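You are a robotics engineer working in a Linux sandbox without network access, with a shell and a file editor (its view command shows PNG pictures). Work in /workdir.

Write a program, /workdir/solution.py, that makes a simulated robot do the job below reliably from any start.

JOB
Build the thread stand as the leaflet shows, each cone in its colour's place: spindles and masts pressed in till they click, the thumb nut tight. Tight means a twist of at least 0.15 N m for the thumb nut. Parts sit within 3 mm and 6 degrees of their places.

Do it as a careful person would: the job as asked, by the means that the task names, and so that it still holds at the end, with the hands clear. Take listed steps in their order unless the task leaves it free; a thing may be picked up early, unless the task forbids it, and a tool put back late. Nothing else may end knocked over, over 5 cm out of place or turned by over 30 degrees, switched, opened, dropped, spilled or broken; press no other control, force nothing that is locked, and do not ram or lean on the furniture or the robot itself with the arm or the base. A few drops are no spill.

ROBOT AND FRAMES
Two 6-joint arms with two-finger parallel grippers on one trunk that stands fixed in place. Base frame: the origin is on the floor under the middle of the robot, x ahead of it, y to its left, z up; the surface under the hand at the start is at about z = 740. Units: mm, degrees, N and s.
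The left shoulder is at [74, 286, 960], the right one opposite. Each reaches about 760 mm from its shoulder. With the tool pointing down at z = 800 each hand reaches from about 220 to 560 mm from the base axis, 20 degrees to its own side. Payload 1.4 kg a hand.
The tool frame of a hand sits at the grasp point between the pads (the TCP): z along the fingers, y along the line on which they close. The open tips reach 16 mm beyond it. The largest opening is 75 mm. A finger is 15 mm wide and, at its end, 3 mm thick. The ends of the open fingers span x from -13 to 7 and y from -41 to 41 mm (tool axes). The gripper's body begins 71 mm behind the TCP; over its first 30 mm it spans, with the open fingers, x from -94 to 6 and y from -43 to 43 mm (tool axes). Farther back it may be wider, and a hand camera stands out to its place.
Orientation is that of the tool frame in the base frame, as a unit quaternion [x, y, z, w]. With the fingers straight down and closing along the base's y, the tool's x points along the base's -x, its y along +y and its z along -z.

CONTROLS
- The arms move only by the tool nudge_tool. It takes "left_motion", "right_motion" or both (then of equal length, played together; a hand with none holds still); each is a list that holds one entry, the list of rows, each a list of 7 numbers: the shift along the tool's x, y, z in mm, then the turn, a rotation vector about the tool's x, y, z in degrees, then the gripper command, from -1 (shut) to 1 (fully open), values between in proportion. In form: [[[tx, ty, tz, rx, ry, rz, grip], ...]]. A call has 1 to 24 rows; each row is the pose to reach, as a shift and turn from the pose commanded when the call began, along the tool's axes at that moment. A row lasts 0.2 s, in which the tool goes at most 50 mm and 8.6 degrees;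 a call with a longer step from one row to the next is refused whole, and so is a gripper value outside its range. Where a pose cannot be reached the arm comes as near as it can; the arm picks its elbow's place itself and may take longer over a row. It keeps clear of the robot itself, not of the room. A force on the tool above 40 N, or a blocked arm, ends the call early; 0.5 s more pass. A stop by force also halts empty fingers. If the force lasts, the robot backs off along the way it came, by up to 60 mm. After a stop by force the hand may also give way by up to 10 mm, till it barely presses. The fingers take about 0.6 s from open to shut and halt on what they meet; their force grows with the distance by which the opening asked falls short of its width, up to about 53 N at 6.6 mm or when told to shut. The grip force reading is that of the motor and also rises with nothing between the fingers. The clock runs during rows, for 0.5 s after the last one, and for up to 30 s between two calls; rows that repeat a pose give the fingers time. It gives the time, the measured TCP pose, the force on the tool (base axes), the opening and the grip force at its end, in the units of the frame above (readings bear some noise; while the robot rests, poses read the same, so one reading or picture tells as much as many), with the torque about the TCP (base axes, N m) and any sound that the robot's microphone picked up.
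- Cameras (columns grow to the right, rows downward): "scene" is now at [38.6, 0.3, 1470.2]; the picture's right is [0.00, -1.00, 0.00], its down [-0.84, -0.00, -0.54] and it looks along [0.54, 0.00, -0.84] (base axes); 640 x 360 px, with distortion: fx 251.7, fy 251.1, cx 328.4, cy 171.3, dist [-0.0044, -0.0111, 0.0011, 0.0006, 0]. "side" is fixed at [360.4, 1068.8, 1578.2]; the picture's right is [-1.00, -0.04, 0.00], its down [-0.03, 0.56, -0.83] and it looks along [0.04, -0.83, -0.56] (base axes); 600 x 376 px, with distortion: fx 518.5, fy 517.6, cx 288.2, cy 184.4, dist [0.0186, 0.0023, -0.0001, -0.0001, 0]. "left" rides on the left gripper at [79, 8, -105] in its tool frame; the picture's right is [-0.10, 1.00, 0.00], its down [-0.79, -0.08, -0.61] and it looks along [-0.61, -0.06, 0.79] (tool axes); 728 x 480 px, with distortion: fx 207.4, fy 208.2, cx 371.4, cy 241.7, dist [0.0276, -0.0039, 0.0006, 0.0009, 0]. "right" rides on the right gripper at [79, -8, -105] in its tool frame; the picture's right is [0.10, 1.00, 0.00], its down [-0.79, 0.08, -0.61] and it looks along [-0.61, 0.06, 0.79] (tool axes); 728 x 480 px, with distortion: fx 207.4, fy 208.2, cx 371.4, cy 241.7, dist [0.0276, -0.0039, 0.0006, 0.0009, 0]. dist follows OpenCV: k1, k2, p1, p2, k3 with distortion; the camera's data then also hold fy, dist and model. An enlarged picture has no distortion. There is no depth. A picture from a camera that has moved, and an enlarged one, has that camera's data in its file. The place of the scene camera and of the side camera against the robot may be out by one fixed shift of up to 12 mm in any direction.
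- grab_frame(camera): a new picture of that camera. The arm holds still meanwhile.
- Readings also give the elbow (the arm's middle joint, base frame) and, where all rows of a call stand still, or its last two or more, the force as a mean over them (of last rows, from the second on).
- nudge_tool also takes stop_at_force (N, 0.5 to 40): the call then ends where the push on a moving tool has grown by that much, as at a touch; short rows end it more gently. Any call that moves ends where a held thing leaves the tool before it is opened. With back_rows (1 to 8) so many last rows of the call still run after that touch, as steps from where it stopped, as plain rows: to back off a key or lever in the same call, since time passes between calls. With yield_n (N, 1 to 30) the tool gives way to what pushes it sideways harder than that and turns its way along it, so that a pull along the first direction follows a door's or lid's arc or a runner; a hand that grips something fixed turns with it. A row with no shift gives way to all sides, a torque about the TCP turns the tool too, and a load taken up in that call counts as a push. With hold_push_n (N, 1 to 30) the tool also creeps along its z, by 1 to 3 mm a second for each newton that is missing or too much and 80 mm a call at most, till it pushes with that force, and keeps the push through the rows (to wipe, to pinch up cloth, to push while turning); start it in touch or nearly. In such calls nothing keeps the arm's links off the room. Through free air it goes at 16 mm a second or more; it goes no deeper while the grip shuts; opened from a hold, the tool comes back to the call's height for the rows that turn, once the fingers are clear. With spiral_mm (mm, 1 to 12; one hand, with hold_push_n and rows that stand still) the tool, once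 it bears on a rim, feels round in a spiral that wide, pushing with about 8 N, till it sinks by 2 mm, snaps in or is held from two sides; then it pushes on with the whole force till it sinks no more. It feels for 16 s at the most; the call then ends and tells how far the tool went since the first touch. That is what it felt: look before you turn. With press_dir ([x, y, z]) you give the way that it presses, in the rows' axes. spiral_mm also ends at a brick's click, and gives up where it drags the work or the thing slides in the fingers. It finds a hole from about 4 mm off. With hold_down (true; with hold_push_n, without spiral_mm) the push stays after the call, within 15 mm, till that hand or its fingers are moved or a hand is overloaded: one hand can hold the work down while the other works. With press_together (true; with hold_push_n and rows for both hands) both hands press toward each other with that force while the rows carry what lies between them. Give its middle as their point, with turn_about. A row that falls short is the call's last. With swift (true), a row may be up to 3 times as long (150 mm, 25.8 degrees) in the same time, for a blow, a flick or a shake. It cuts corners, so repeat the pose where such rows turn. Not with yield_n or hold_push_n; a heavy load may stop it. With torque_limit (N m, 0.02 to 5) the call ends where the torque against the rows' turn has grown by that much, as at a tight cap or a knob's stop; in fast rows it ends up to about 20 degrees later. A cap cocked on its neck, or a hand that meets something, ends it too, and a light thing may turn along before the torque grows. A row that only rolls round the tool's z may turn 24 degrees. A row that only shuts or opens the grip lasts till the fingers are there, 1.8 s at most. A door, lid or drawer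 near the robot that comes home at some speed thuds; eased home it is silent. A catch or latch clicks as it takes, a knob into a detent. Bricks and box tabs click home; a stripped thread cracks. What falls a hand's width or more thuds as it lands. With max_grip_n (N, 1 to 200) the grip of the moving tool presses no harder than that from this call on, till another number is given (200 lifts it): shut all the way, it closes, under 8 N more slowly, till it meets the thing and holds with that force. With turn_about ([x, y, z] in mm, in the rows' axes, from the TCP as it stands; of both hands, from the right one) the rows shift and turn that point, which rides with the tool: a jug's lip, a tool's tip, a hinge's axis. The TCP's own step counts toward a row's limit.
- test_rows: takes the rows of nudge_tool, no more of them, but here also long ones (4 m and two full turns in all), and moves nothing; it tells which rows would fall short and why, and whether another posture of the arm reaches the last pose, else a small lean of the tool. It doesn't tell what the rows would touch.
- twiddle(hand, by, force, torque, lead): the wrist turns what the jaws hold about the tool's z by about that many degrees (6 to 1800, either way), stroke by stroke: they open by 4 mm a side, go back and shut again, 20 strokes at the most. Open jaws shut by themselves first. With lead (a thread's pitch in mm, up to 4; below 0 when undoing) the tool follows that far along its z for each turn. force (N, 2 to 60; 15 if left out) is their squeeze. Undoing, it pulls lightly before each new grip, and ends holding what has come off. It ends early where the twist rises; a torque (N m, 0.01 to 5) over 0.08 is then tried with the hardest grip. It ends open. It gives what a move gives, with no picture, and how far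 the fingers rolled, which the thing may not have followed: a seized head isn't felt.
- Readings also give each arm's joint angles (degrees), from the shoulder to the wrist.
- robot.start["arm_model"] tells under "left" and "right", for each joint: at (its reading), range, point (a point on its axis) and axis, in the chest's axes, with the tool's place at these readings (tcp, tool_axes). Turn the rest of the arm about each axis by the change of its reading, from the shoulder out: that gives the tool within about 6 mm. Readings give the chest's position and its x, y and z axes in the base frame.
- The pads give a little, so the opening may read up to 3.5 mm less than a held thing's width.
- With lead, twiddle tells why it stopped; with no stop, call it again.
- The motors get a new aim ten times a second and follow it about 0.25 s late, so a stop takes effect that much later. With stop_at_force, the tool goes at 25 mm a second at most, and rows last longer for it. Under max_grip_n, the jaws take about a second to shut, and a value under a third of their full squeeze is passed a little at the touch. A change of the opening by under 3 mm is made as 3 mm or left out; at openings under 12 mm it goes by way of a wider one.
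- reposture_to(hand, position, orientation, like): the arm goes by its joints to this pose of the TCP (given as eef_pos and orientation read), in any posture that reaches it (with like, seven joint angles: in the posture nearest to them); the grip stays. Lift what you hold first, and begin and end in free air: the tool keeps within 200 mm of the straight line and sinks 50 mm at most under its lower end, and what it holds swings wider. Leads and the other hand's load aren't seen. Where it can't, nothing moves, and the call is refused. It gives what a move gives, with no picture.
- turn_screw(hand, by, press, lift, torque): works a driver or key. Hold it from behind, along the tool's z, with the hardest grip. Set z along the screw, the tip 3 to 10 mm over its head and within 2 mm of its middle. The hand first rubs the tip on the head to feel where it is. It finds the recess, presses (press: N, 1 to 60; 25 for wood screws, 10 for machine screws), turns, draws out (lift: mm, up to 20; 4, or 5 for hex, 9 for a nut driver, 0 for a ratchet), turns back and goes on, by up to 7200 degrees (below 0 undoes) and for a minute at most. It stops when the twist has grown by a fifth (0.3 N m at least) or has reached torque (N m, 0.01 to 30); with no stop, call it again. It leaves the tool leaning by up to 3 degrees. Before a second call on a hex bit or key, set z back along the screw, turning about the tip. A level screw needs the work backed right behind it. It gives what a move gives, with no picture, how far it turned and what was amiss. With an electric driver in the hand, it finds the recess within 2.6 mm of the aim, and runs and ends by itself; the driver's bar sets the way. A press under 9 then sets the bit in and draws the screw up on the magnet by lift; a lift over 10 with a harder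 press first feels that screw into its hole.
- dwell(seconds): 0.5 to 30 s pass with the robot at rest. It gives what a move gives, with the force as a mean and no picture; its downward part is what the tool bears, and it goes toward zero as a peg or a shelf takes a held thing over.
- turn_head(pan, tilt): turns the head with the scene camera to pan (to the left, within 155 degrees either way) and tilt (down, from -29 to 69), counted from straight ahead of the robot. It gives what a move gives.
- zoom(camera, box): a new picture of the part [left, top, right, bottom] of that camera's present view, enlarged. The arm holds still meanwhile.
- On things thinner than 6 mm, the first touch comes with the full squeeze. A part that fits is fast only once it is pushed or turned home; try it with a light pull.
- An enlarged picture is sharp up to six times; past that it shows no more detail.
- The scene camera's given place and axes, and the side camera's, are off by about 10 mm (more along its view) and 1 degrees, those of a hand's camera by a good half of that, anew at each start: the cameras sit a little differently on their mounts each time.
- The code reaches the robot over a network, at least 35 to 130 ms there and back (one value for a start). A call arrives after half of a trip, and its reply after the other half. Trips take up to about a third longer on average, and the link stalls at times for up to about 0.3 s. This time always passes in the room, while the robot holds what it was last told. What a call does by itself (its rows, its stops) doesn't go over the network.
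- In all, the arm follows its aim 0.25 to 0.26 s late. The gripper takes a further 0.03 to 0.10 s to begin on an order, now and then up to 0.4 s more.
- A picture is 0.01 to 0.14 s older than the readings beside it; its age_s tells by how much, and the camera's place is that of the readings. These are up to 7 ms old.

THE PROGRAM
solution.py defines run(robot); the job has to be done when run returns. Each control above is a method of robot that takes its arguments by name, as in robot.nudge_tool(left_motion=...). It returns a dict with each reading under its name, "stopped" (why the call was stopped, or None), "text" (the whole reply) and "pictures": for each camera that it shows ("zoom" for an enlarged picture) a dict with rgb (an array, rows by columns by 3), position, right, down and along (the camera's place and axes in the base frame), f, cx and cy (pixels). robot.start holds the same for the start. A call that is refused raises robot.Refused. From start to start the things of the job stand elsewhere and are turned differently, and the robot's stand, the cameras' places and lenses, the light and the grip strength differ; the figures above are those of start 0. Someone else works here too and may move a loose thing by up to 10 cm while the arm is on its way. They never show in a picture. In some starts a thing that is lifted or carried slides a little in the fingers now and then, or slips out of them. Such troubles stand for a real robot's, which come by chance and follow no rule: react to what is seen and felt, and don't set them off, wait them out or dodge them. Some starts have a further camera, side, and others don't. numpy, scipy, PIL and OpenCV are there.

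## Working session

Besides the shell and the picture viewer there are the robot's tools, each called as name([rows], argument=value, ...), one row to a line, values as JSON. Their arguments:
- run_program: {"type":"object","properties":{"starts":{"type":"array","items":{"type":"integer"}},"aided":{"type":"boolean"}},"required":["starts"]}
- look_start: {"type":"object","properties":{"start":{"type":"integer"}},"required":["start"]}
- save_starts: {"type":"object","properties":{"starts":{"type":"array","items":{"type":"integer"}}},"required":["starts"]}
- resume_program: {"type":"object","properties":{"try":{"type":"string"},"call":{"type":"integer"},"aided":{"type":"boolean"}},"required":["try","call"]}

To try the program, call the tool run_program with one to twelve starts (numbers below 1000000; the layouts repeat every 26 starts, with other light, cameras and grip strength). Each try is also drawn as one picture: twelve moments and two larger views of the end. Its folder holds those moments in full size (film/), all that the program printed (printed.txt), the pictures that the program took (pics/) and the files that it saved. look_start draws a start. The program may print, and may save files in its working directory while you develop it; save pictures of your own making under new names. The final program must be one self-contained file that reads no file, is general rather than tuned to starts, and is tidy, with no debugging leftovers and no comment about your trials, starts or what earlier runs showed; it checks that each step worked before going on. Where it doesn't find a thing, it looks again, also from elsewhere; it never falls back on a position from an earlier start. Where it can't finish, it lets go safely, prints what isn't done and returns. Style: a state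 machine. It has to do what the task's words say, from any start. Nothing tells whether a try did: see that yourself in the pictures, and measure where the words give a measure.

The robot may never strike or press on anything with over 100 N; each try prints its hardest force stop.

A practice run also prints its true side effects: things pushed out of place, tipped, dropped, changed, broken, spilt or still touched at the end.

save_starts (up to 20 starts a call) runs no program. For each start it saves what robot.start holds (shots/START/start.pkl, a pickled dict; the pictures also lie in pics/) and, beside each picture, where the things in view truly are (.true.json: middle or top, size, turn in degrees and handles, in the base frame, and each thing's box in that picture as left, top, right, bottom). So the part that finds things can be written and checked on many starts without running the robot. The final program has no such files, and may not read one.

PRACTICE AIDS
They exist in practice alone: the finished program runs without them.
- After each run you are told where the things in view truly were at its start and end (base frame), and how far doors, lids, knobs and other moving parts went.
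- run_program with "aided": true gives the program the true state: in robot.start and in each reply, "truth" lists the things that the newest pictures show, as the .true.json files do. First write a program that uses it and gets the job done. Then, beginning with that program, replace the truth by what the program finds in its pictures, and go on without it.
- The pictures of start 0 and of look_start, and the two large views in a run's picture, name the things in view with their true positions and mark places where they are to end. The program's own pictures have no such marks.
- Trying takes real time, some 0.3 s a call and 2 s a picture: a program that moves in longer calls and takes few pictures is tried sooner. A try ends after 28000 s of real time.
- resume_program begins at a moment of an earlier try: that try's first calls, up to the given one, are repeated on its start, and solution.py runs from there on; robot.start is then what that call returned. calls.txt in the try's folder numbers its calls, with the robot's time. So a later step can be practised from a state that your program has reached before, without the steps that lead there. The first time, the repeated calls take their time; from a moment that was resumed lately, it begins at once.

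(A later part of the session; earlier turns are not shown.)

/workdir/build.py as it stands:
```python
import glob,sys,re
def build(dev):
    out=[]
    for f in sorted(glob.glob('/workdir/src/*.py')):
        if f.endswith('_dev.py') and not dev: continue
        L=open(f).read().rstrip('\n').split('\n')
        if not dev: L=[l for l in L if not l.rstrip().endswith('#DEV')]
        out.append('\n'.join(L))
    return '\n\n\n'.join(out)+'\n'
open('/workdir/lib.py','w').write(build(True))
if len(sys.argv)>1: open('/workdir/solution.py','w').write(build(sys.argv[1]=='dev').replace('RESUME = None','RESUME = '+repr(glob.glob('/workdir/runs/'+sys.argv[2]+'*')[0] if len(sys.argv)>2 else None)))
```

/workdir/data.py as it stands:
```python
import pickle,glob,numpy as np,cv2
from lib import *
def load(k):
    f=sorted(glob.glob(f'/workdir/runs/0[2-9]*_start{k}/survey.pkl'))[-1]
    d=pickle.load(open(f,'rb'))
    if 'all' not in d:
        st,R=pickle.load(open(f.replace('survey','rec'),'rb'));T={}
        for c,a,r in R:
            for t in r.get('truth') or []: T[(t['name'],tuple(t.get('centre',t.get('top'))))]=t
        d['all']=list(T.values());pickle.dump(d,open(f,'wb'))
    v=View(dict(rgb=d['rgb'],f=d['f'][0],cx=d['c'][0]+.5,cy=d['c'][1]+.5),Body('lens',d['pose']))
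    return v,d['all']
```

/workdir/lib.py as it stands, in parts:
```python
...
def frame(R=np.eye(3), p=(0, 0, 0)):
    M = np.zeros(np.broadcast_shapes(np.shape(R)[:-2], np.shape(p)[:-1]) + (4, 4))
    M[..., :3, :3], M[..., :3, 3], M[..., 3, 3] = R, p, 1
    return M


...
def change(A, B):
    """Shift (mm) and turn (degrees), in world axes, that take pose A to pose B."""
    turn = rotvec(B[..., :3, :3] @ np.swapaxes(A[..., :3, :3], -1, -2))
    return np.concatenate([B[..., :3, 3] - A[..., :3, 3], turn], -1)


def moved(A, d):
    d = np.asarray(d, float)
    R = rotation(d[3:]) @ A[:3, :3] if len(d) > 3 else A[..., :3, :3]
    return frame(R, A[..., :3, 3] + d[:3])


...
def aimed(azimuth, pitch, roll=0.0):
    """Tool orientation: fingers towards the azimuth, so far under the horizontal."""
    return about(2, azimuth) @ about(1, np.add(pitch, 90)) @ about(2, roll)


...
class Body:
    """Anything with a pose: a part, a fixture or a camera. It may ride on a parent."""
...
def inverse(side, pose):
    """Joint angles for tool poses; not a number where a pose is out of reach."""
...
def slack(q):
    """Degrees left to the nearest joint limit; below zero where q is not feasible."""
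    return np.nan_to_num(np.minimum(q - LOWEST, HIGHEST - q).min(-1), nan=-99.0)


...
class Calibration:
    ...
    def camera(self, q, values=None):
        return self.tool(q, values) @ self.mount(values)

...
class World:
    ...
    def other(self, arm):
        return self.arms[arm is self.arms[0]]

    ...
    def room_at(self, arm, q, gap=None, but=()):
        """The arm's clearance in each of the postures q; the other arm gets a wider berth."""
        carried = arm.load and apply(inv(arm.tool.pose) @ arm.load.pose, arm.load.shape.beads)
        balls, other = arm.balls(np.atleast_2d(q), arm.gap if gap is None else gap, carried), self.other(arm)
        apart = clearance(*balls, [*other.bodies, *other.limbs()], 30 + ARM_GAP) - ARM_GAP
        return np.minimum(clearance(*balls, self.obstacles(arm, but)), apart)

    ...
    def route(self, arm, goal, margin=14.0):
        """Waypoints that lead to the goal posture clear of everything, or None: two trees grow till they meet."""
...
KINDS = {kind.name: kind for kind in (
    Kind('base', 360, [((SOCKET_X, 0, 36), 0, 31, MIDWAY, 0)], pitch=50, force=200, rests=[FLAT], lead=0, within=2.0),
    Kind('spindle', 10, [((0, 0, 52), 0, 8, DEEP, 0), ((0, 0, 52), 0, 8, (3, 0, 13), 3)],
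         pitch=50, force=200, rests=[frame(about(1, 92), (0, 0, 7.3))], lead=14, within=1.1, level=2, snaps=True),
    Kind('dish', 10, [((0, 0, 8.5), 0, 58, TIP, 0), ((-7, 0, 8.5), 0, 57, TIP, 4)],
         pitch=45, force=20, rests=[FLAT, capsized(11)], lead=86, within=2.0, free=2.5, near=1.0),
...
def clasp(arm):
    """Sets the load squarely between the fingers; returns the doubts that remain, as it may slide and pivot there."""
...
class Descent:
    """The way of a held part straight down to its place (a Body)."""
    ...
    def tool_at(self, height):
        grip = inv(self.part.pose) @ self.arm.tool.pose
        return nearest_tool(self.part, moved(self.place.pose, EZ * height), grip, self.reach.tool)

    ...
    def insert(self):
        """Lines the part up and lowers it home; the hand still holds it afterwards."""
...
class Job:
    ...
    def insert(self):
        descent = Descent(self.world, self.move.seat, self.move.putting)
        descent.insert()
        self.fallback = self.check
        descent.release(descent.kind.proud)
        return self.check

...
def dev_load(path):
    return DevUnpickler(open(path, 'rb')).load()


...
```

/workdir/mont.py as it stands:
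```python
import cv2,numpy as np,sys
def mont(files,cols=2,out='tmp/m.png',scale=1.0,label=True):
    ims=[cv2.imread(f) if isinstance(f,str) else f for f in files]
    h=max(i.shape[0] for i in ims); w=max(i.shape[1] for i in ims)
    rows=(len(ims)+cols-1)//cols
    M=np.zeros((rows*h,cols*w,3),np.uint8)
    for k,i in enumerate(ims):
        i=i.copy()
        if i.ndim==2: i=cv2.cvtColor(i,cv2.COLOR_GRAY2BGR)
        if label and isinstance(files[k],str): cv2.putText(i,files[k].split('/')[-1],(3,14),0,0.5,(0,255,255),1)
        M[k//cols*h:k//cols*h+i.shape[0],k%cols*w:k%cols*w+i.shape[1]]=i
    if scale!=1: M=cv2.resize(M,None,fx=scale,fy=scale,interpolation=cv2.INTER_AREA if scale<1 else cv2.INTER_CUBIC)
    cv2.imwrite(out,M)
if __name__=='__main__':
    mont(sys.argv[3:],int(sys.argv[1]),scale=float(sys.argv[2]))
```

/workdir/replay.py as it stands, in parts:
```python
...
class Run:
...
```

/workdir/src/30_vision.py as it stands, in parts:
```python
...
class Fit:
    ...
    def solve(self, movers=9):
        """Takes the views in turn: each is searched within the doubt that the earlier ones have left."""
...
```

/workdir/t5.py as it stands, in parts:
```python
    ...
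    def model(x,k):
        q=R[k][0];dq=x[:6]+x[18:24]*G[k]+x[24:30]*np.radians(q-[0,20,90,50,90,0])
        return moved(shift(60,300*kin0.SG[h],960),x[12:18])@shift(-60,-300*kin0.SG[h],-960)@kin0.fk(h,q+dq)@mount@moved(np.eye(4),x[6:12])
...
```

```bash
cd /workdir; cat src/70_machine.py src/95_dev.py; cat tmp/e1.py; cat replay.py
```

```text
# ---------------------------------------------------------------- the state machine

PATIENCE = 16


class Job:
    """Each state is a method that does its work, checks it and returns the next state; a setback leads to `recover`."""

    def __init__(self, robot):
        self.world = World(Link(robot))
        self.seats = []
        self.uncalibrated = list(self.world.arms)
        self.move = None
        self.fallback = self.orient
        self.surveyed = self.base_drawn = self.tight = False
        self.progress = self.tries = 0
        self.trouble = None

    def run(self, state):
        while state:
            dev_state(self, state)  #DEV
            try:
                state = state()
            except Exception as trouble:
                dev_trouble(trouble)  #DEV
                self.trouble = trouble
                self.tries += 1
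                state = self.recover if self.tries < PATIENCE else self.give_up

    def open_seats(self):
        """The empty places of the first step that is not complete."""
        filled = [part.seat for part in self.world.fitted()]
        empty = [seat for seat in self.seats if seat not in filled]
        return [seat for seat in empty if seat.step == empty[0].step]

    def wanted(self):
        return [part for name in dict.fromkeys(s.name for s in self.open_seats()) for part in self.world.loose(name)]

    def park(self):
        for arm in self.world.arms:
            self.world.park(arm)

    def orient(self):
        world = self.world
        self.park()
        survey(world, aim_head(world, (0, 8, -8)[self.tries % 3]))
        self.seats = [Seat(k, name, place, world.base) for k, step in enumerate(LEAFLET) for name, place in step]
        self.surveyed = True
        return self.calibrate

    def calibrate(self):
        self.fallback = self.calibrate
        while self.uncalibrated:
            calibrate(self.world, self.uncalibrated[0])
            self.uncalibrated.pop(0)
        return self.choose

    def survey(self):
        self.fallback = self.survey
        self.park()
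        survey(self.world, self.world.head.mosaic(OVERVIEW))
        self.surveyed = True
        return self.choose

    def search(self):
        self.fallback = self.survey
        name = self.open_seats()[0].name
        if not search(self.world, name):
            self.tries += 4
            raise Setback(f'no {name} was found')
        return self.choose

    def choose(self):
        world, seats = self.world, self.open_seats()
        self.fallback = self.choose
        if not seats:
            return self.finish if self.tight else self.screw
        if not self.surveyed and not (self.wanted() and undisturbed(world)):
            return self.survey
        if not self.wanted():
            return self.search
        if not self.base_drawn and not world.fitted():
            return self.draw_base
        self.tries += 1
        if self.tries > PATIENCE:
            return self.give_up
        self.move = next(filter(None, (plan(world, self.wanted(), seat) for seat in seats)), None)
        return self.take if self.move else self.make_room

    def draw_base(self):
        way = base_shift(self.world) if self.tries < 3 else None
        if way is not None:
            self.fallback, self.surveyed = self.survey, False
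            draw_base(self.world, way)
        self.base_drawn = True
        return self.choose

    def make_room(self):
        """No wanted part can be gripped: a neighbour has to go first, or the part must come nearer."""
        self.fallback, self.surveyed = self.survey, False
        parts = self.wanted()
        self.move = plan_clearing(self.world, parts)
        if self.move:
            return self.take
        if parts[0].kind != 'dish':
            raise Setback(f'no way to bring the {parts[0].name} to its place')
        rake(self.world, parts[0])
        return self.survey

    def take(self):
        self.fallback, self.surveyed = self.choose, False
        say('MOVE', self.move.part.name, self.move.part.at, round(angle(self.move.part.axis, EZ)), desc(self.move.taking), '->', 'seat' if self.move.seat else self.move.target.pose[:3, 3], desc(self.move.putting))  #DEV
        take(self.world, self.move)
        return self.carry

    def carry(self):
        """Sees how the part sits in the fingers, and plans anew if that is not as meant."""
        move = self.move
        arm, part = move.taking.arm, move.part
        seen = measure(self.world, [arm.camera.closeup(part.corners, 25)], part, clasp(arm))
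        slid = change(nearest_tool(part, part.pose, move.putting.grip, arm.tool.pose), arm.tool.pose)
        say('in hand', seen, slid, arm.gap)  #DEV
        move.attempts += 1
        if move.attempts > 3 or (not seen and move.attempts > 1):
            move.seat = None
        if move.attempts > 2 or norm(slid[:3]) > 5 or norm(slid[3:]) > 6 or not seen:
            new_target(self.world, move)
        return self.insert if move.seat else self.stage

    def stage(self):
        part = self.move.part
        descent = Descent(self.world, Body(part.kind, self.move.target.pose), self.move.putting)
        descent.put_down()
        descent.release()
        part.onward = self.move.onward
        if not sight(self.world, part, [descent.arm], part.corners, RESTING):
            raise Lost(part)
        return self.choose

    def insert(self):
        descent = Descent(self.world, self.move.seat, self.move.putting)
        descent.insert()
        self.fallback = self.check
        descent.release(descent.kind.proud)
        return self.check

    def check(self):
        """Looks whether the part sits in its place; if it does not, it is taken again."""
        world, part, seat = self.world, self.move.part, self.move.seat
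        kind, nominal = KINDS[part.kind], part.pose
        self.fallback = self.choose
        seen = sight(world, part, [self.move.taking.arm], part.corners, SEATED)
        off = part.at - seat.at
        say('SEATED', part.name, seen, off, round(angle(part.axis, EZ), 1), 'yaw', round(bearing((inv(seat.pose) @ part.pose)[:3, 0]), 1), world.link.reading['time'], dev_truth(part))  #DEV
        if kind.snaps:
            part.pose = nominal
        elif norm(off[:2]) > 4.5 or off[2] > kind.proud + 2 or angle(part.axis, EZ) > (8 if kind.proud else 3.5):
            part.sunk = max(kind.lead - off[2], 0)
            raise Setback(f'the {part.name} does not sit in its place')
        part.attach(world.base)
        part.seat = seat
        if len(world.fitted()) > self.progress:
            self.progress, self.tries = len(world.fitted()), 0
        return self.choose if seen else self.survey

    def screw(self):
        self.fallback = self.survey
        screwing = Screwing(self.world, next(part for part in self.world.fitted() if part.kind == 'nut'))
        screwing.begin()
        screwing.run_down()
        screwing.tighten()
        self.tight = True
        screwing.end()
        return self.survey

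    def recover(self):
        """Frees the hands, sees what they still hold, and picks the work up again."""
        world, trouble = self.world, self.trouble
        world.link.call('dwell', seconds=1.0)
        if isinstance(trouble, Lost) and trouble.part in world.parts:
            world.parts.remove(trouble.part)
            world.phantoms.append(trouble.part)
            self.fallback = self.survey
        for arm in world.arms:
            if arm.load and arm.gap < max(0.4 * self.move.taking.width, self.move.taking.width - 14):
                world.parts.remove(arm.load)
                arm.load, self.fallback = None, self.survey
            if not arm.load and arm.grip == -1:
                arm.open(opening(arm.gap))
            arm.withdraw()
        return self.carry if any(arm.load for arm in world.arms) else self.fallback

    def finish(self):
        self.park()
        print('The thread stand is built and its nut is tight.')

    def give_up(self):
        """Puts down what is held, clears the hands away and tells what is left to do."""
        for arm in self.world.arms:
                if arm.load:
                    self.move.seat = None
                    arm.withdraw()
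                    new_target(self.world, self.move)
                    self.stage()
                arm.load = None
                arm.open(opening(arm.gap))
                arm.withdraw()
                self.world.park(arm)
        undone = [name for step in LEAFLET for name, _ in step]
        for part in self.world.fitted():
            undone.remove(part.name)
        print(f'Stopped because {self.trouble or "the work made no headway"}.')
        print(f'Not fitted: {", ".join(undone) or "nothing"}. The nut is {"tight" if self.tight else "not tight"}.')


def run(robot):
    if dev_run(robot): return  #DEV
    job = Job(robot)
    job.run(job.orient)
import os, pickle, sys, time
np.set_printoptions(precision=2, suppress=True, linewidth=200)
RESUME = None
DEV = dict(n=0, calls=0, pics=0, t0=time.time(), log=[], truth=None, draw=True)


def say(*a):
    with open('say.txt', 'a') as f:
        print(f'[{DEV["calls"]}]', *a, file=f)


def dev_call(link, control, arguments, reply):
    DEV['calls'] += 1
    DEV['pics'] += len(reply.get('pictures', {}))
    if reply.get('truth'):
        DEV['truth'] = reply['truth']
    known = ('time', 'left_', 'right_', 'chest', 'head', 'right joints', 'left joints', 'picture', 'truth')
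    extra = [l for l in reply['text'].split('\n') if l and not l.startswith(known)]
    if extra and control not in ('zoom', 'grab_frame'):
        say('TEXT', control, ' | '.join(extra)[:400])
    DEV['log'].append((control, arguments, {k: v for k, v in reply.items() if k not in ('pictures', 'truth')}, [a.order.copy() for a in link.arms]))


def dev_fit(tag, fit):
    if sys._getframe(2).f_code.co_name == 'prove':
        return
    DEV['n'] += 1
    traces = fit.traces(4)
    s, n = fit.support()
    say(f'fit{DEV["n"]} {tag} sup {s:.2f}/{n}', ' '.join(f'{m.kind}{fit.outcome(m)[0].round(1).tolist()}' for m in fit.movers if tag != 'locate' or m.kind in ('lens', 'base', 'guide')).replace(', ', ' '), *[f'{fit.support(v)[0]:.2f}' for v in fit.scenery and dict.fromkeys(v for v, _ in fit.pairs) if len(fit.scenery) > 1])
    if not DEV['draw'] or sys._getframe(2).f_code.co_name in ('prove', 'shows', 'find_base'):
        return
    os.makedirs('ov', exist_ok=True)
    for k, view in enumerate(dict.fromkeys(v for v, _ in fit.pairs)):
        im = view.rgb[:, :, ::-1].copy()
        for t in traces:
            if t.view is view:
                for uv, s in zip(t.uv, t.support()):
                    u, v = np.rint(uv).astype(int)
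                    im[v:v + 2, u:u + 1] = (0, 255, 0) if s > .4 else (0, 0, 255)
        if view.size[0] == 728:
            im = im[::-1, ::-1].copy()
        cv2.imwrite(f'ov/{DEV["n"]:03d}_{k}_{tag.replace(" ", "")}.jpg', im, [1, 90])


class DevPickler(pickle.Pickler):
    def persistent_id(self, o):
        if o is DEV.get('robot'): return 'robot'
        if isinstance(o, Shape):
            return next((('shape', k) for k, v in SHAPES.items() if v is o), None)
        if isinstance(o, np.ndarray) and o.dtype == np.uint8 and o.size > 10000: return 'picture'
        if isinstance(o, type) and o.__module__ == __name__: return ('class', o.__name__)


class DevUnpickler(pickle.Unpickler):
    def persistent_load(self, p):
        return DEV.get('robot') if p == 'robot' else None if p == 'picture' else SHAPES[p[1]] if p[0] == 'shape' else globals()[p[1]]


def dev_load(path):
    return DevUnpickler(open(path, 'rb')).load()


def dev_state(job, state):
    name = state.__name__
    say('STATE', name, 'tries', job.tries, 't', job.world.link.reading['time'])
    if name in ('choose', 'recover', 'screw', 'carry', 'insert', 'survey', 'check'):
        os.makedirs('ck', exist_ok=True)
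        trouble, job.trouble = job.trouble, None
        DevPickler(open(f'ck/{DEV["calls"]}_{name}.pkl', 'wb')).dump((job, name, DEV['calls'], DEV['n'], getattr(trouble, 'part', None)))
        job.trouble = trouble


def dev_sight(world, part, arms, doubts):
    if DEV['draw']:
        os.makedirs('sights', exist_ok=True)
        DevPickler(open(f'sights/{DEV["calls"]}.pkl', 'wb')).dump((world, part, arms, doubts))


def dev_truth(part):
    T = [t for t in DEV['truth'] or [] if part.kind.split()[-1] in t['name'] and (part.kind != 'cone' or 'thread' in t['name']) and (part.kind[-4:] != 'mast' or part.kind == t['name'])]
    t = min(T, key=lambda t: norm(t['centre'] - part.middle), default=None)
    return t and f"T{t['centre']} y{t['yaw']} t{t['tilt']}"


def dev_trouble(trouble):
    say('TROUBLE', repr(trouble))
    if not isinstance(trouble, Setback):
        import traceback
        say(traceback.format_exc())


def dev_run(robot):
    DEV['robot'] = robot
    try:
        if RESUME:
            job, name, DEV['calls'], DEV['n'], part = dev_load(RESUME)
            job.trouble = Lost(part) if part else None
        else:
            job, name = Job(robot), 'orient'
        job.run(getattr(job, name))
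    finally:
        dev_end()
    return True


def dev_survey(world, view):
    im = view.rgb[:, :, ::-1].copy()
    for b in world.things():
        if b.kind == 'clutter':
            cv2.polylines(im, [cv2.convexHull(np.int32(view.project(b.shape.tips)[0]))], True, (255, 0, 255), 2)
            continue
        t = Trace(view, b, world.scenery(view.eye), 3)
        for uv, s in zip(t.uv, t.support()):
            u, v = np.rint(uv).astype(int)
            im[v:v + 2, u:u + 2] = (0, 255, 0) if s > .4 else (0, 0, 255)
    cv2.imwrite(f'survey{DEV["calls"]:04d}.jpg', im, [1, 88])
    say('SURVEY', 'base', world.base.at, 'missing', [n for n in SEARCH_ORDER if world.missing(n)], 'clutter', len(world.clutter))


def dev_end():
    pickle.dump(DEV['log'], open('log.pkl', 'wb'))
    say('END pics', DEV['pics'], 'real', round(time.time() - DEV['t0']), 'cpu', round(time.process_time()))


def desc(r):
    z = r.tool[:3, 2]
    return f'{r.arm.name[0]} p{np.degrees(np.arcsin(-z[2])):.0f} az{bearing(z):.0f} d{r.drop:.0f} ${r.price:.1f}'
import sys;sys.path.insert(0,'/workdir')
from replay import *
r=Run('026_start28')
for c,n,f in r.cks:
    if c in(556,559,562) and n=='recover':
        j=dev_load(f)[0];w=j.world;L,R=w.arms
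        print(c,L.q,R.q,L.tool.at,R.tool.at)
        for b in [*L.bodies,*L.limbs()]:
            P,rad=R.balls(R.q[None],R.gap);d=b.shape.distance(apply(inv(b.pose),P[0]))-rad;print('  ',b.kind,d.min().round(1),d.argmin(),len(d),P[0][d.argmin()])
        print(L.model.joints(L.q),R.model.joints(R.q))
        break
print(r.log[555][1],r.log[555][2]['text'][-600:])
for p,calls in (('026_start0',(188,696,844,852)),('026_start28',(448,482,504))):
  r=Run(p)
  for c,n,f in r.cks:
    if c in calls and n=='recover':
        j=dev_load(f)[0];w=j.world;m=j.move;a=m.taking.arm
        if a.load:
            d=Descent(w,m.seat or Body(m.part.kind,m.target.pose),m.putting);goal=d.tool_at(KINDS[m.part.kind].lead+10 if m.seat else 20)
        else: goal=moved(m.taking.tool,m.taking.standoff)
        q=a.model.solve(goal)
        print(p,c,m.part.name,bool(a.load),a.q.round(),q.round(),slack(q).round(1),w.room_at(a,np.array([a.q,q])),'other',w.other(a).tool.at.round(),[w.route(a,q) is not None for _ in range(5)])
        for qq in (a.q,q):
            print('    ',[(b.kind,x.round(1)) for b in w.obstacles(a) for x in [clearance(*a.balls(qq[None],a.gap,apply(inv(a.tool.pose)@a.load.pose,a.load.shape.beads) if a.load else None),[b])[0]] if x<20])
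import json,glob,pickle,os,sys
from lib import *
import lib
from mont import mont
DEV['draw']=False
lib.say=lambda *a:None
def loadpic(f):
    d=json.load(open(f.replace('.png','.json')));d['rgb']=cv2.imread(f)[:,:,::-1].copy();return d
class Run:
    def __init__(s,p):
        s.dir=glob.glob(f'/workdir/runs/{p}')[0] if glob.glob(f'/workdir/runs/{p}') else glob.glob(f'/workdir/runs/{p}*')[0]
        s.log=pickle.load(open(s.dir+'/log.pkl','rb'))
        P=sorted(glob.glob(s.dir+'/pics/*.png'),key=lambda f:int(f.split('/')[-1].split('_')[0]))
        P=[f for f in P if not f.split('/')[-1].startswith('000')]
        calls=[k+1 for k,l in enumerate(s.log) if l[0] in('zoom','grab_frame')]
        s.pics=dict(zip(calls,P));s.ok=len(calls)==len(P)
        s.cks=sorted((int(os.path.basename(f).split('_')[0]),os.path.basename(f).split('_',1)[1][:-4],f) for f in glob.glob(s.dir+'/ck/*.pkl'))
    def job(s,call,name=None):
        return dev_load(next(f for c,n,f in s.cks if c==call and name in(None,n)))[0]
    def view(s,call,job):
        cam=s.log[call-1][1]['camera'];w=job.world
        return View(loadpic(s.pics[call]),w.head.eye if cam=='scene' else next(a.eye for a in w.arms if a.name==cam))
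def draw(view,bodies,scenery=(),sc=1,flip=True):
    im=cv2.resize(view.rgb[:,:,::-1],None,fx=sc,fy=sc,interpolation=cv2.INTER_CUBIC)
    for b in bodies:
        t=Trace(view,b,[*bodies,*scenery],5/sc)
        for uv,s in zip(t.uv,t.support()):
            u,v=np.rint((uv+.5)*sc-.5).astype(int);im[v,u]=(0,255,0) if s>.4 else (0,0,255)
    return im[::-1,::-1].copy() if flip else im
def checks(r):
    """(job, view) for each look after a release"""
    for (c0,n0,_),(c,n,f) in zip(r.cks,r.cks[1:]):
        if n0=='check' and c in r.pics:
            j=dev_load(f)[0];yield c,j,r.view(c,j)
class Tape:
    """plays back a run's replies"""
    class Refused(Exception): pass
    def __init__(s,r,k): s.r,s.k=r,k
    def __getattr__(s,control):
        def f(**a):
            c,args,rep,_=s.r.log[s.k];s.k+=1
            if c!=control: raise KeyboardInterrupt
            rep=dict(rep)
            if s.k in s.r.pics: rep['pictures']={'zoom' if c=='zoom' else args['camera']:loadpic(s.r.pics[s.k])}
            return rep
        return f
def freeze(b): return Body(b.kind,b.pose.copy(),shape=b.shape)
def sights(r,state='insert'):
    out=[];orig=lib.measure
    def hook(world,views,part,doubts):
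        ok=orig(world,views,part,doubts);V=[]
        for v in views:
            v2=copy.copy(v);v2.eye=freeze(v.eye);V.append((v2,[freeze(b) for b in world.scenery(v.eye) if b is not part]))
        out.append((part.kind,V,part.pose.copy(),DEV['robot'].k));return ok
    lib.measure=hook
    for c,n,f in r.cks:
        if n==state:
            DEV['robot']=Tape(r,c);j=dev_load(f)[0]
            try: getattr(j,state)()
            except (Setback,KeyboardInterrupt) as e: pass
    lib.measure=orig
    return out
```

```bash
cd /workdir; cat src/55_plan.py
```

```text
# ---------------------------------------------------------------- choosing grips

def lying(foot_radius, top_radius, length):
    """The pose of a tapered part on its side."""
    slope = np.degrees(np.arctan2(foot_radius - top_radius, length))
    return frame(about(1, 90 + slope), (0, 0, foot_radius * np.cos(np.radians(slope))))


def capsized(height):
    return frame(about(1, 180), (0, 0, height))


class Kind:
    """How parts of one kind are held, how they may rest, and how they go into their places.

    A hold is a point on the part, the bearing from which the fingers come, the part's width there,
    the point between the fingers that meets it, and a price.
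    """

    def __init__(self, name, turn, holds, pitch, force, rests, lead, within,
                 free=99.0, level=0.0, near=3.5, drop=0.0, proud=0.0, snaps=False):
        self.name = name
        self.spins = spin(np.arange(0, 360, turn))
        self.round = turn < 90
        self.holds, self.pitch, self.force, self.rests = holds, pitch, force, rests
        self.lead, self.within, self.free, self.level, self.near = lead, within, free, level, near
        self.drop, self.proud, self.snaps = drop, proud, snaps

    def grips(self):
        """Tool poses in the part's axes, their widths and their prices."""
        part, found = [Body(self.name, np.eye(4))], []
        for point, azimuth, width, pad, price in self.holds:
            pitch = self.pitch + np.arange(-180, 180, 7.5)
            R = aimed(azimuth, pitch)
            tools = frame(R, np.subtract(point, R @ np.array(pad, float)))
            finger = FINGER_BALLS + (0, width / 2 + 7, 0, 0)
            balls = np.vstack([finger, finger * (1, -1, 1, 1), PALM_BALLS, (84, 0, -111, 28)])
            free = clearance(apply(tools, balls[:, :3]), balls[:, 3], part) > 1
            prices = price + np.minimum(((pitch - self.pitch) / 22) ** 2, 5)
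            found += [(t, width, p) for t, p in zip(tools[free], prices[free])]
        return tuple(np.array(x) for x in zip(*found))


FLAT = np.eye(4)
DEEP, MIDWAY, TIP = (-2, 0, 2), (0, 0, 7), (2, 0, 11)
GUIDE_HOLDS = [(point, azimuth + way, width, pad, price) for way in (0, 180) for point, azimuth, width, pad, price in (
    ((0, 0, 11), 0, 23.5, MIDWAY, 0), ((-30, 0, 8), 0, 15.2, TIP, 1.5),
    ((-SOCKET_X, -30, 8), 90, 18, TIP, 2.5), ((-SOCKET_X, 30, 8), 90, 18, TIP, 2.5))]
KINDS = {kind.name: kind for kind in (
    Kind('base', 360, [((SOCKET_X, 0, 36), 0, 31, MIDWAY, 0)], pitch=50, force=200, rests=[FLAT], lead=0, within=2.0),
    Kind('spindle', 10, [((0, 0, 52), 0, 8, DEEP, 0), ((0, 0, 52), 0, 8, (3, 0, 13), 3)],
         pitch=50, force=200, rests=[frame(about(1, 92), (0, 0, 7.3))], lead=14, within=1.1, level=2, snaps=True),
    Kind('dish', 10, [((0, 0, 8.5), 0, 58, TIP, 0), ((-7, 0, 8.5), 0, 57, TIP, 4)],
         pitch=45, force=20, rests=[FLAT, capsized(11)], lead=86, within=2.0, free=2.5, near=1.0),
    Kind('holder', 11.25, [((0, 0, 32), 0, 29, DEEP, 0), ((0, 0, 30), 0, 28, MIDWAY, 1.5)],
         pitch=45, force=40, rests=[FLAT, lying(15.9, 12.6, 40), capsized(45)], lead=82, within=1.5, drop=24),
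    Kind('cone', 10, [((0, 0, 72), 0, 44, DEEP, 0), ((0, 0, 55), 0, 47, DEEP, 1), ((0, 0, 86), 0, 42, MIDWAY, 2)],
         pitch=40, force=25, rests=[FLAT, lying(27.9, 19.6, 96)], lead=82, within=2.5, free=0, drop=6),
    Kind('black mast', 90, [((0, 0, 118), 0, 18, DEEP, 0), ((0, 0, 122), 0, 18, MIDWAY, 1), ((0, 0, 80), 0, 18, TIP, 3)],
         pitch=42, force=200, rests=[frame(about(1, 90), (0, 0, 9))], lead=22.5, within=1.0, level=2, snaps=True),
    Kind('silver mast', 90, [((0, 0, 55), 0, 16, DEEP, 0), ((0, 0, 80), 0, 16, DEEP, 1), ((0, 0, 65), 0, 16, TIP, 3)],
         pitch=42, force=200, rests=[frame(about(1, 90), (0, 0, 8))], lead=22.5, within=1.0, level=2, snaps=True),
    Kind('guide', 360, GUIDE_HOLDS,
         pitch=45, force=40, rests=[FLAT, frame(about(1, 184), (0, 0, 15.8))], lead=37, within=1.0, near=2, proud=1),
    Kind('collar', 10, [((0, 0, 5.5), 0, 22, TIP, 0), ((0, 0, 6), 0, 22, (3, 0, 13), 2)],
         pitch=45, force=25, rests=[FLAT, lying(11, 11, 8)], lead=20.5, within=0.7, near=4, drop=6, proud=2),
    Kind('nut', 10, [((0, 0, 10.5), 0, 25, (1, 0, 9), 0)],
         pitch=45, force=25, rests=[FLAT, lying(12.3, 12.3, 14), capsized(14)], lead=12.5, within=0.7,
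         level=7.5, near=2.5, proud=8),
)}


def opening(width):
    return min(OPEN, width + 22)


class Reach:
    """One checked way to hold a part at a site: by which arm and grip, and from where the hand comes."""

    def __init__(self, arm, grip, width, tool, standoff, drop=0.0, price=0.0):
        self.arm, self.grip, self.width, self.tool = arm, grip, width, tool
        self.standoff, self.drop, self.price = standoff, drop, price


class Site:
    """A pose of a part, and the price of each way (arm and grip) to hold it there.

    The part leaves or enters the site straight from above. A part in a hand keeps its present grip.
    """

    def __init__(self, world, part, pose, lift=0.0, drop=0.0):
        self.world, self.part, self.pose, self.drop = world, part, pose, drop
        self.rise = EZ * (max(lift, 10) + 10)
        kind = KINDS[part.kind]
        self.grips, self.widths, prices = kind.grips
        holder = next((arm for arm in world.arms if arm.load is part), None)
        if holder:
            self.grips, self.widths, prices = (inv(part.pose) @ holder.tool.pose)[None], [holder.gap + 1], np.zeros(1)
        self.tools = pose @ kind.spins @ self.grips[:, None]
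        self.prices = np.concatenate([self.estimate(arm) + (prices[:, None] / 2 if holder in (None, arm) else np.inf)
                                      for arm in world.arms])
        self.price = self.prices.min(1)
        self.reaches = {}

    def estimate(self, arm):
        tools = self.tools
        outward = unit((self.pose[:3, 3] - arm.root) * (1, 1, 0))
        likely = ((tools[..., 2, 2] < 0.05) & (np.abs(tools[..., 2, 1]) < 0.62) & (tools[..., :3, 2] @ outward > -0.6)
                  & (apply(tools, arm.model.mount()[:3, 3])[..., 2] > TABLE_TOP + 12))
        prices = np.full(tools.shape[:2], np.inf)
        if likely.any():
            q = arm.model.solve(np.stack([tools[likely], moved(tools[likely], self.rise)]))
            room = slack(q).min(0)
            price = (8 / (np.maximum(room, 0) + 2) + ((q[0, :, 4] - 90) / 60) ** 2 + (q[0, :, 5] / 130) ** 2
                     + (tools[likely][:, 2, 1] / 0.4) ** 2 + (np.maximum(36 - q[1, :, 2], 0) / 8) ** 2)
            prices[likely] = np.where(room > 0, price, np.inf)
        return prices

    def check(self, way):
        """Looks for a free approach for this way of holding, and settles its price."""
        arm, grip = self.world.arms[way // len(self.grips)], way % len(self.grips)
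        spins = [k for k in np.argsort(self.prices[way]) if np.isfinite(self.prices[way, k])][:14]
        best = None
        for k in spins:
            if best and self.prices[way, k] >= best.price:
                break
            reach = self.approach(arm, grip, self.tools[grip, k], self.prices[way, k])
            if reach and (not best or reach.price < best.price):
                best = reach
        self.reaches[way] = best
        self.price[way] = best.price if best else np.inf

    def best(self):
        """The cheapest way that has a free approach, or None."""
        while np.isfinite(self.price.min()) and self.price.argmin() not in self.reaches:
            self.check(self.price.argmin())
        return self.reaches.get(self.price.argmin())

    def approach(self, arm, grip, tool, price):
        width = self.widths[grip]
        rest = self.world.obstacles(arm, [self.part])
        floors = [b for b in rest if b.kind in ('table', 'mat', 'base')]
        rest = [b for b in rest if b not in floors and b.kind != 'clutter']

        def room(tools, gap, extra=()):
            q = arm.model.solve(np.array(tools))
            if slack(q).min() < 0:
                return -1.0
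            balls = arm.balls(q, gap)
            if clearance(*balls, floors).min() < 0.4:
                return -1.0
            return clearance(*balls, [*rest, *extra]).min()

        for drop in np.arange(0, self.drop + 1, 3):
            low = moved(tool, unit(self.rise) * drop)
            gap = min(room([low], opening(width)), room([moved(tool, self.rise * t) for t in (0.5, 1)], width))
            if gap > 1.5:
                break
        else:
            return None
        itself = [Body(self.part.kind, self.pose)]
        for standoff in (-45 * tool[:3, 2], 40 * unit(EZ - tool[:3, 2]), 40 * EZ, -45 * unit(tool[:3, 2] * (1, 1, 0))):
            way_in = room([moved(low, standoff * t) for t in (0.25, 0.5, 0.75, 1)], opening(width), itself)
            if way_in > 1.5:
                hand = arm.balls(arm.model.solve(np.array([low, moved(low, standoff / 2)])), opening(width))
                brush = max(4 - clearance(*hand, self.world.clutter).min(), 0)
                price += 6 / min(gap, way_in) + drop / 8 + brush / 2
                return Reach(arm, self.grips[grip], width, tool, standoff, drop, price)
        return None


def cheapest_chain(sites):
    """The ways and sites that take a part from the first site to the second; None if there are none."""
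    count = len(sites)
    for _ in range(900):
        prices = np.array([site.price for site in sites]) + 4
        graph = np.full((count + prices.shape[1],) * 2, np.inf)
        graph[:count, count:], graph[count:, :count] = prices, prices.T
        length, after = dijkstra(graph, indices=1, return_predecessors=True)
        if not np.isfinite(length[0]):
            return None
        chain = [0]
        while chain[-1] != 1:
            chain.append(after[chain[-1]])
        links = [(sites[min(pair)], max(pair) - count) for pair in zip(chain, chain[1:])]
        unchecked = [(site, way) for site, way in links if way not in site.reaches]
        if not unchecked:
            return [(site, site.reaches[way]) for site, way in links]
        for site, way in unchecked:
            site.check(way)
    return None


def spare_sites(world, part, count=90):
    """Free places within easy reach where the part could be put down for a new grip."""
    kind, draw = KINDS[part.kind], world.dice.uniform
    others = [b for b in world.things() if b not in (part, world.mat)]
    front = world.mat.at[0] - MAT_HALF[0]
    poses = [pose for pose in part.onward if clearance(apply(pose, part.shape.beads)[None], 0.0, others)[0] > 8]
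    for rest in [rest for rest in kind.rests if rest is FLAT or (abs(rest[2, 2]) < 0.5 and part.axis[2] < 0.9)]:
        spots = np.c_[draw(front + 25, 620, 700), draw(-560, 560, 700), np.full(700, MAT_TOP)]
        tried = frame(about(2, draw(0, 360, 700)), spots) @ frame(p=-apply(rest, part.shape.ball[0]) * (1, 1, 0)) @ rest
        beads = apply(tried, part.shape.beads)
        beyond = world.off_mat(beads)[0]
        tried[beyond.min(1) > 0, 2, 3] -= MAT_TOP - TABLE_TOP
        beside = (beyond.min(1) > 12) & (beyond.max(1) < 130) & (beads[..., 0].min(1) > front + 5)
        flat = (beyond.max(1) < -5) | beside
        room = clearance(beads, 0.0, others, 60.0)
        distance = norm(np.abs(spots[:, :2]) - ROOT[:2], axis=1)
        order = np.argsort(np.abs(distance - 380) / 4 - room + draw(0, 25, 700))
        share = 14 if kind.round and rest is FLAT else count
        poses += [tried[k] for k in order if flat[k] and room[k] > 14][:share]
    return [Site(world, part, pose) for pose in poses]


def seat_site(world, part, seat):
    kind = KINDS[part.kind]
    return Site(world, part, seat.pose, kind.lead, kind.drop)


class Move:
    """A part's next move: how it is taken, and where and how it is put. Without a seat it is only put down."""

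    def __init__(self, part, chain, seat):
        self.part = part
        (self.source, self.taking), (self.target, self.putting) = chain[:2]
        self.seat = seat if len(chain) == 2 else None
        self.price = sum(reach.price + 4 for _, reach in chain)
        self.onward = [site.pose for site, _ in chain[3:-1:2]]
        self.attempts = 0


def plan(world, parts, seat):
    """The cheapest move that brings one of the parts to the seat, or nearer to it; None if there is none."""
    ends = [[Site(world, part, part.pose, part.sunk), seat_site(world, part, seat)] for part in parts if part.name == seat.name]
    moves = []
    for spare in (False, True):
        for source, target in ends:
            if source.best() and not any(spare and move.price < 21 for move in moves):
                chain = cheapest_chain([source, target] + (spare_sites(world, source.part) if spare else []))
                moves += [Move(source.part, chain, seat)] if chain else []
    return min(moves, key=lambda move: move.price, default=None)


def plan_clearing(world, parts):
    """A move that takes away a loose neighbour which keeps the hands from one of these parts, or None."""
    for part in parts:
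        for neighbour in sorted(world.loose(), key=lambda p: norm(p.middle - part.middle))[1:4]:
            without = copy.copy(world)
            without.parts = [p for p in world.parts if p is not neighbour]
            if not Site(without, part, part.pose, part.sunk).best():
                continue
            source = Site(world, neighbour, neighbour.pose, neighbour.sunk)
            for site in spare_sites(world, neighbour):
                chain = norm(site.pose[:3, 3] - part.middle) > 150 and cheapest_chain([source, site])
                if chain:
                    return Move(neighbour, chain, None)
    return None
```

```bash
cd /workdir; cat > tmp/e2.py <<'E'
import sys,time;sys.path.insert(0,'/workdir')
from replay import *
for p,calls in (('026_start0',(188,696,844,852)),('026_start28',(448,482,504))):
  r=Run(p)
  for c,n,f in r.cks:
    if c in calls and n=='recover':
        j=dev_load(f)[0];w=j.world;m=j.move;a=m.taking.arm
        if a.load:
            a.hold=m.taking.grip
            d=Descent(w,m.seat or Body(m.part.kind,m.target.pose),m.putting);goal=d.tool_at(KINDS[m.part.kind].lead+10 if m.seat else 20)
            b=a.load.pose; D=clasp(a); print('clasp',change(b,a.load.pose),np.sqrt(np.diag(D[0])))
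        else: goal=moved(m.taking.tool,m.taking.standoff)
        q=a.model.solve(goal)
        o=w.other(a); o.q=inverse(o.side, frame(aimed(40 * o.side, 65), (270, 500 * o.side, 1030))); o.eye.pose=o.model.camera(o.q)
        t=time.time();R=[w.route(a,q) for _ in range(4)]
        print(p,c,m.part.name,bool(a.load),slack(q).round(1),w.room_at(a,np.array([a.q,q])),[None if x is None else len(x) for x in R],round(time.time()-t,1))
E
python3 build.py dev; python3 tmp/e2.py; time python3 tsurvey.py 26 28 2>&1 | tail -40
```

```text
clasp [ 0.53 -0.62 -0.   -0.22 -0.19 -0.47] [1.78 1.6  2.1  2.47 2.63 2.  ]
026_start0 188 dish True 54.1 [14.73 14.92] [3, 3, 3, 3] 9.6
026_start0 696 silver mast False 6.1 [11.78 18.73] [3, 2, 2, 3] 1.1
026_start0 844 nut False 5.5 [28.06 30.  ] [3, 2, 2, 3] 1.0
clasp [ 0.03 -0.06  0.   -0.28 -0.16  0.23] [1.96 1.36 2.   2.29 2.78 2.  ]
026_start0 852 nut True 28.4 [21.79 14.05] [3, 2, 2, 3] 1.6
026_start28 448 silver mast False 17.9 [ 8.9  18.74] [2, 2, 2, 3] 0.8
clasp [ 0.06 -0.1  -0.   -0.22 -0.14 -0.77] [1.86 1.32 2.01 1.66 2.53 0.4 ]
026_start28 482 guide True 14.2 [15.67 19.55] [3, 3, 3, 3] 5.4
clasp [-0.08 -0.03 -0.47  0.05 -0.4   0.02] [0.76 2.25 2.42 2.98 0.54 0.4 ]
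026_start28 504 guide True 54.2 [18.47 17.24] [3, 4, 3, 3] 3.1
== 26 [484.93 -93.33 749.  ] [] 7 7.4
== 28 [539.25  48.59 749.  ] [] 4 8.7
  spindle [ 422. -143.  753.] 4.1s $10.3 l p50 az-49 d0 $1.2 | l p50 az-19 d0 $1.1 
  guide [ 612. -312.  749.] 1.0s $35.0 r p45 az33 d0 $0.9 | r p45 az54 d0 $0.8 [438. 205. 749.]
  guide [438. 205. 749.] 1.0s $25.3 l p60 az-36 d0 $2.3 | l p60 az78 d0 $3.0 [499. 251. 749.]
  collar [ 423. -318.  757.] 3.9s $23.9 r p45 az-0 d0 $1.9 | r p45 az45 d0 $1.7 [398.  71. 749.]
  nut [ 443. -437.  740.] 0.7s $19.5 r p45 az-20 d0 $0.8 | r p45 az54 d0 $0.7 [425. 127. 749.]
real	1m7.036s
user	1m18.509s
sys	0m0.206s
```

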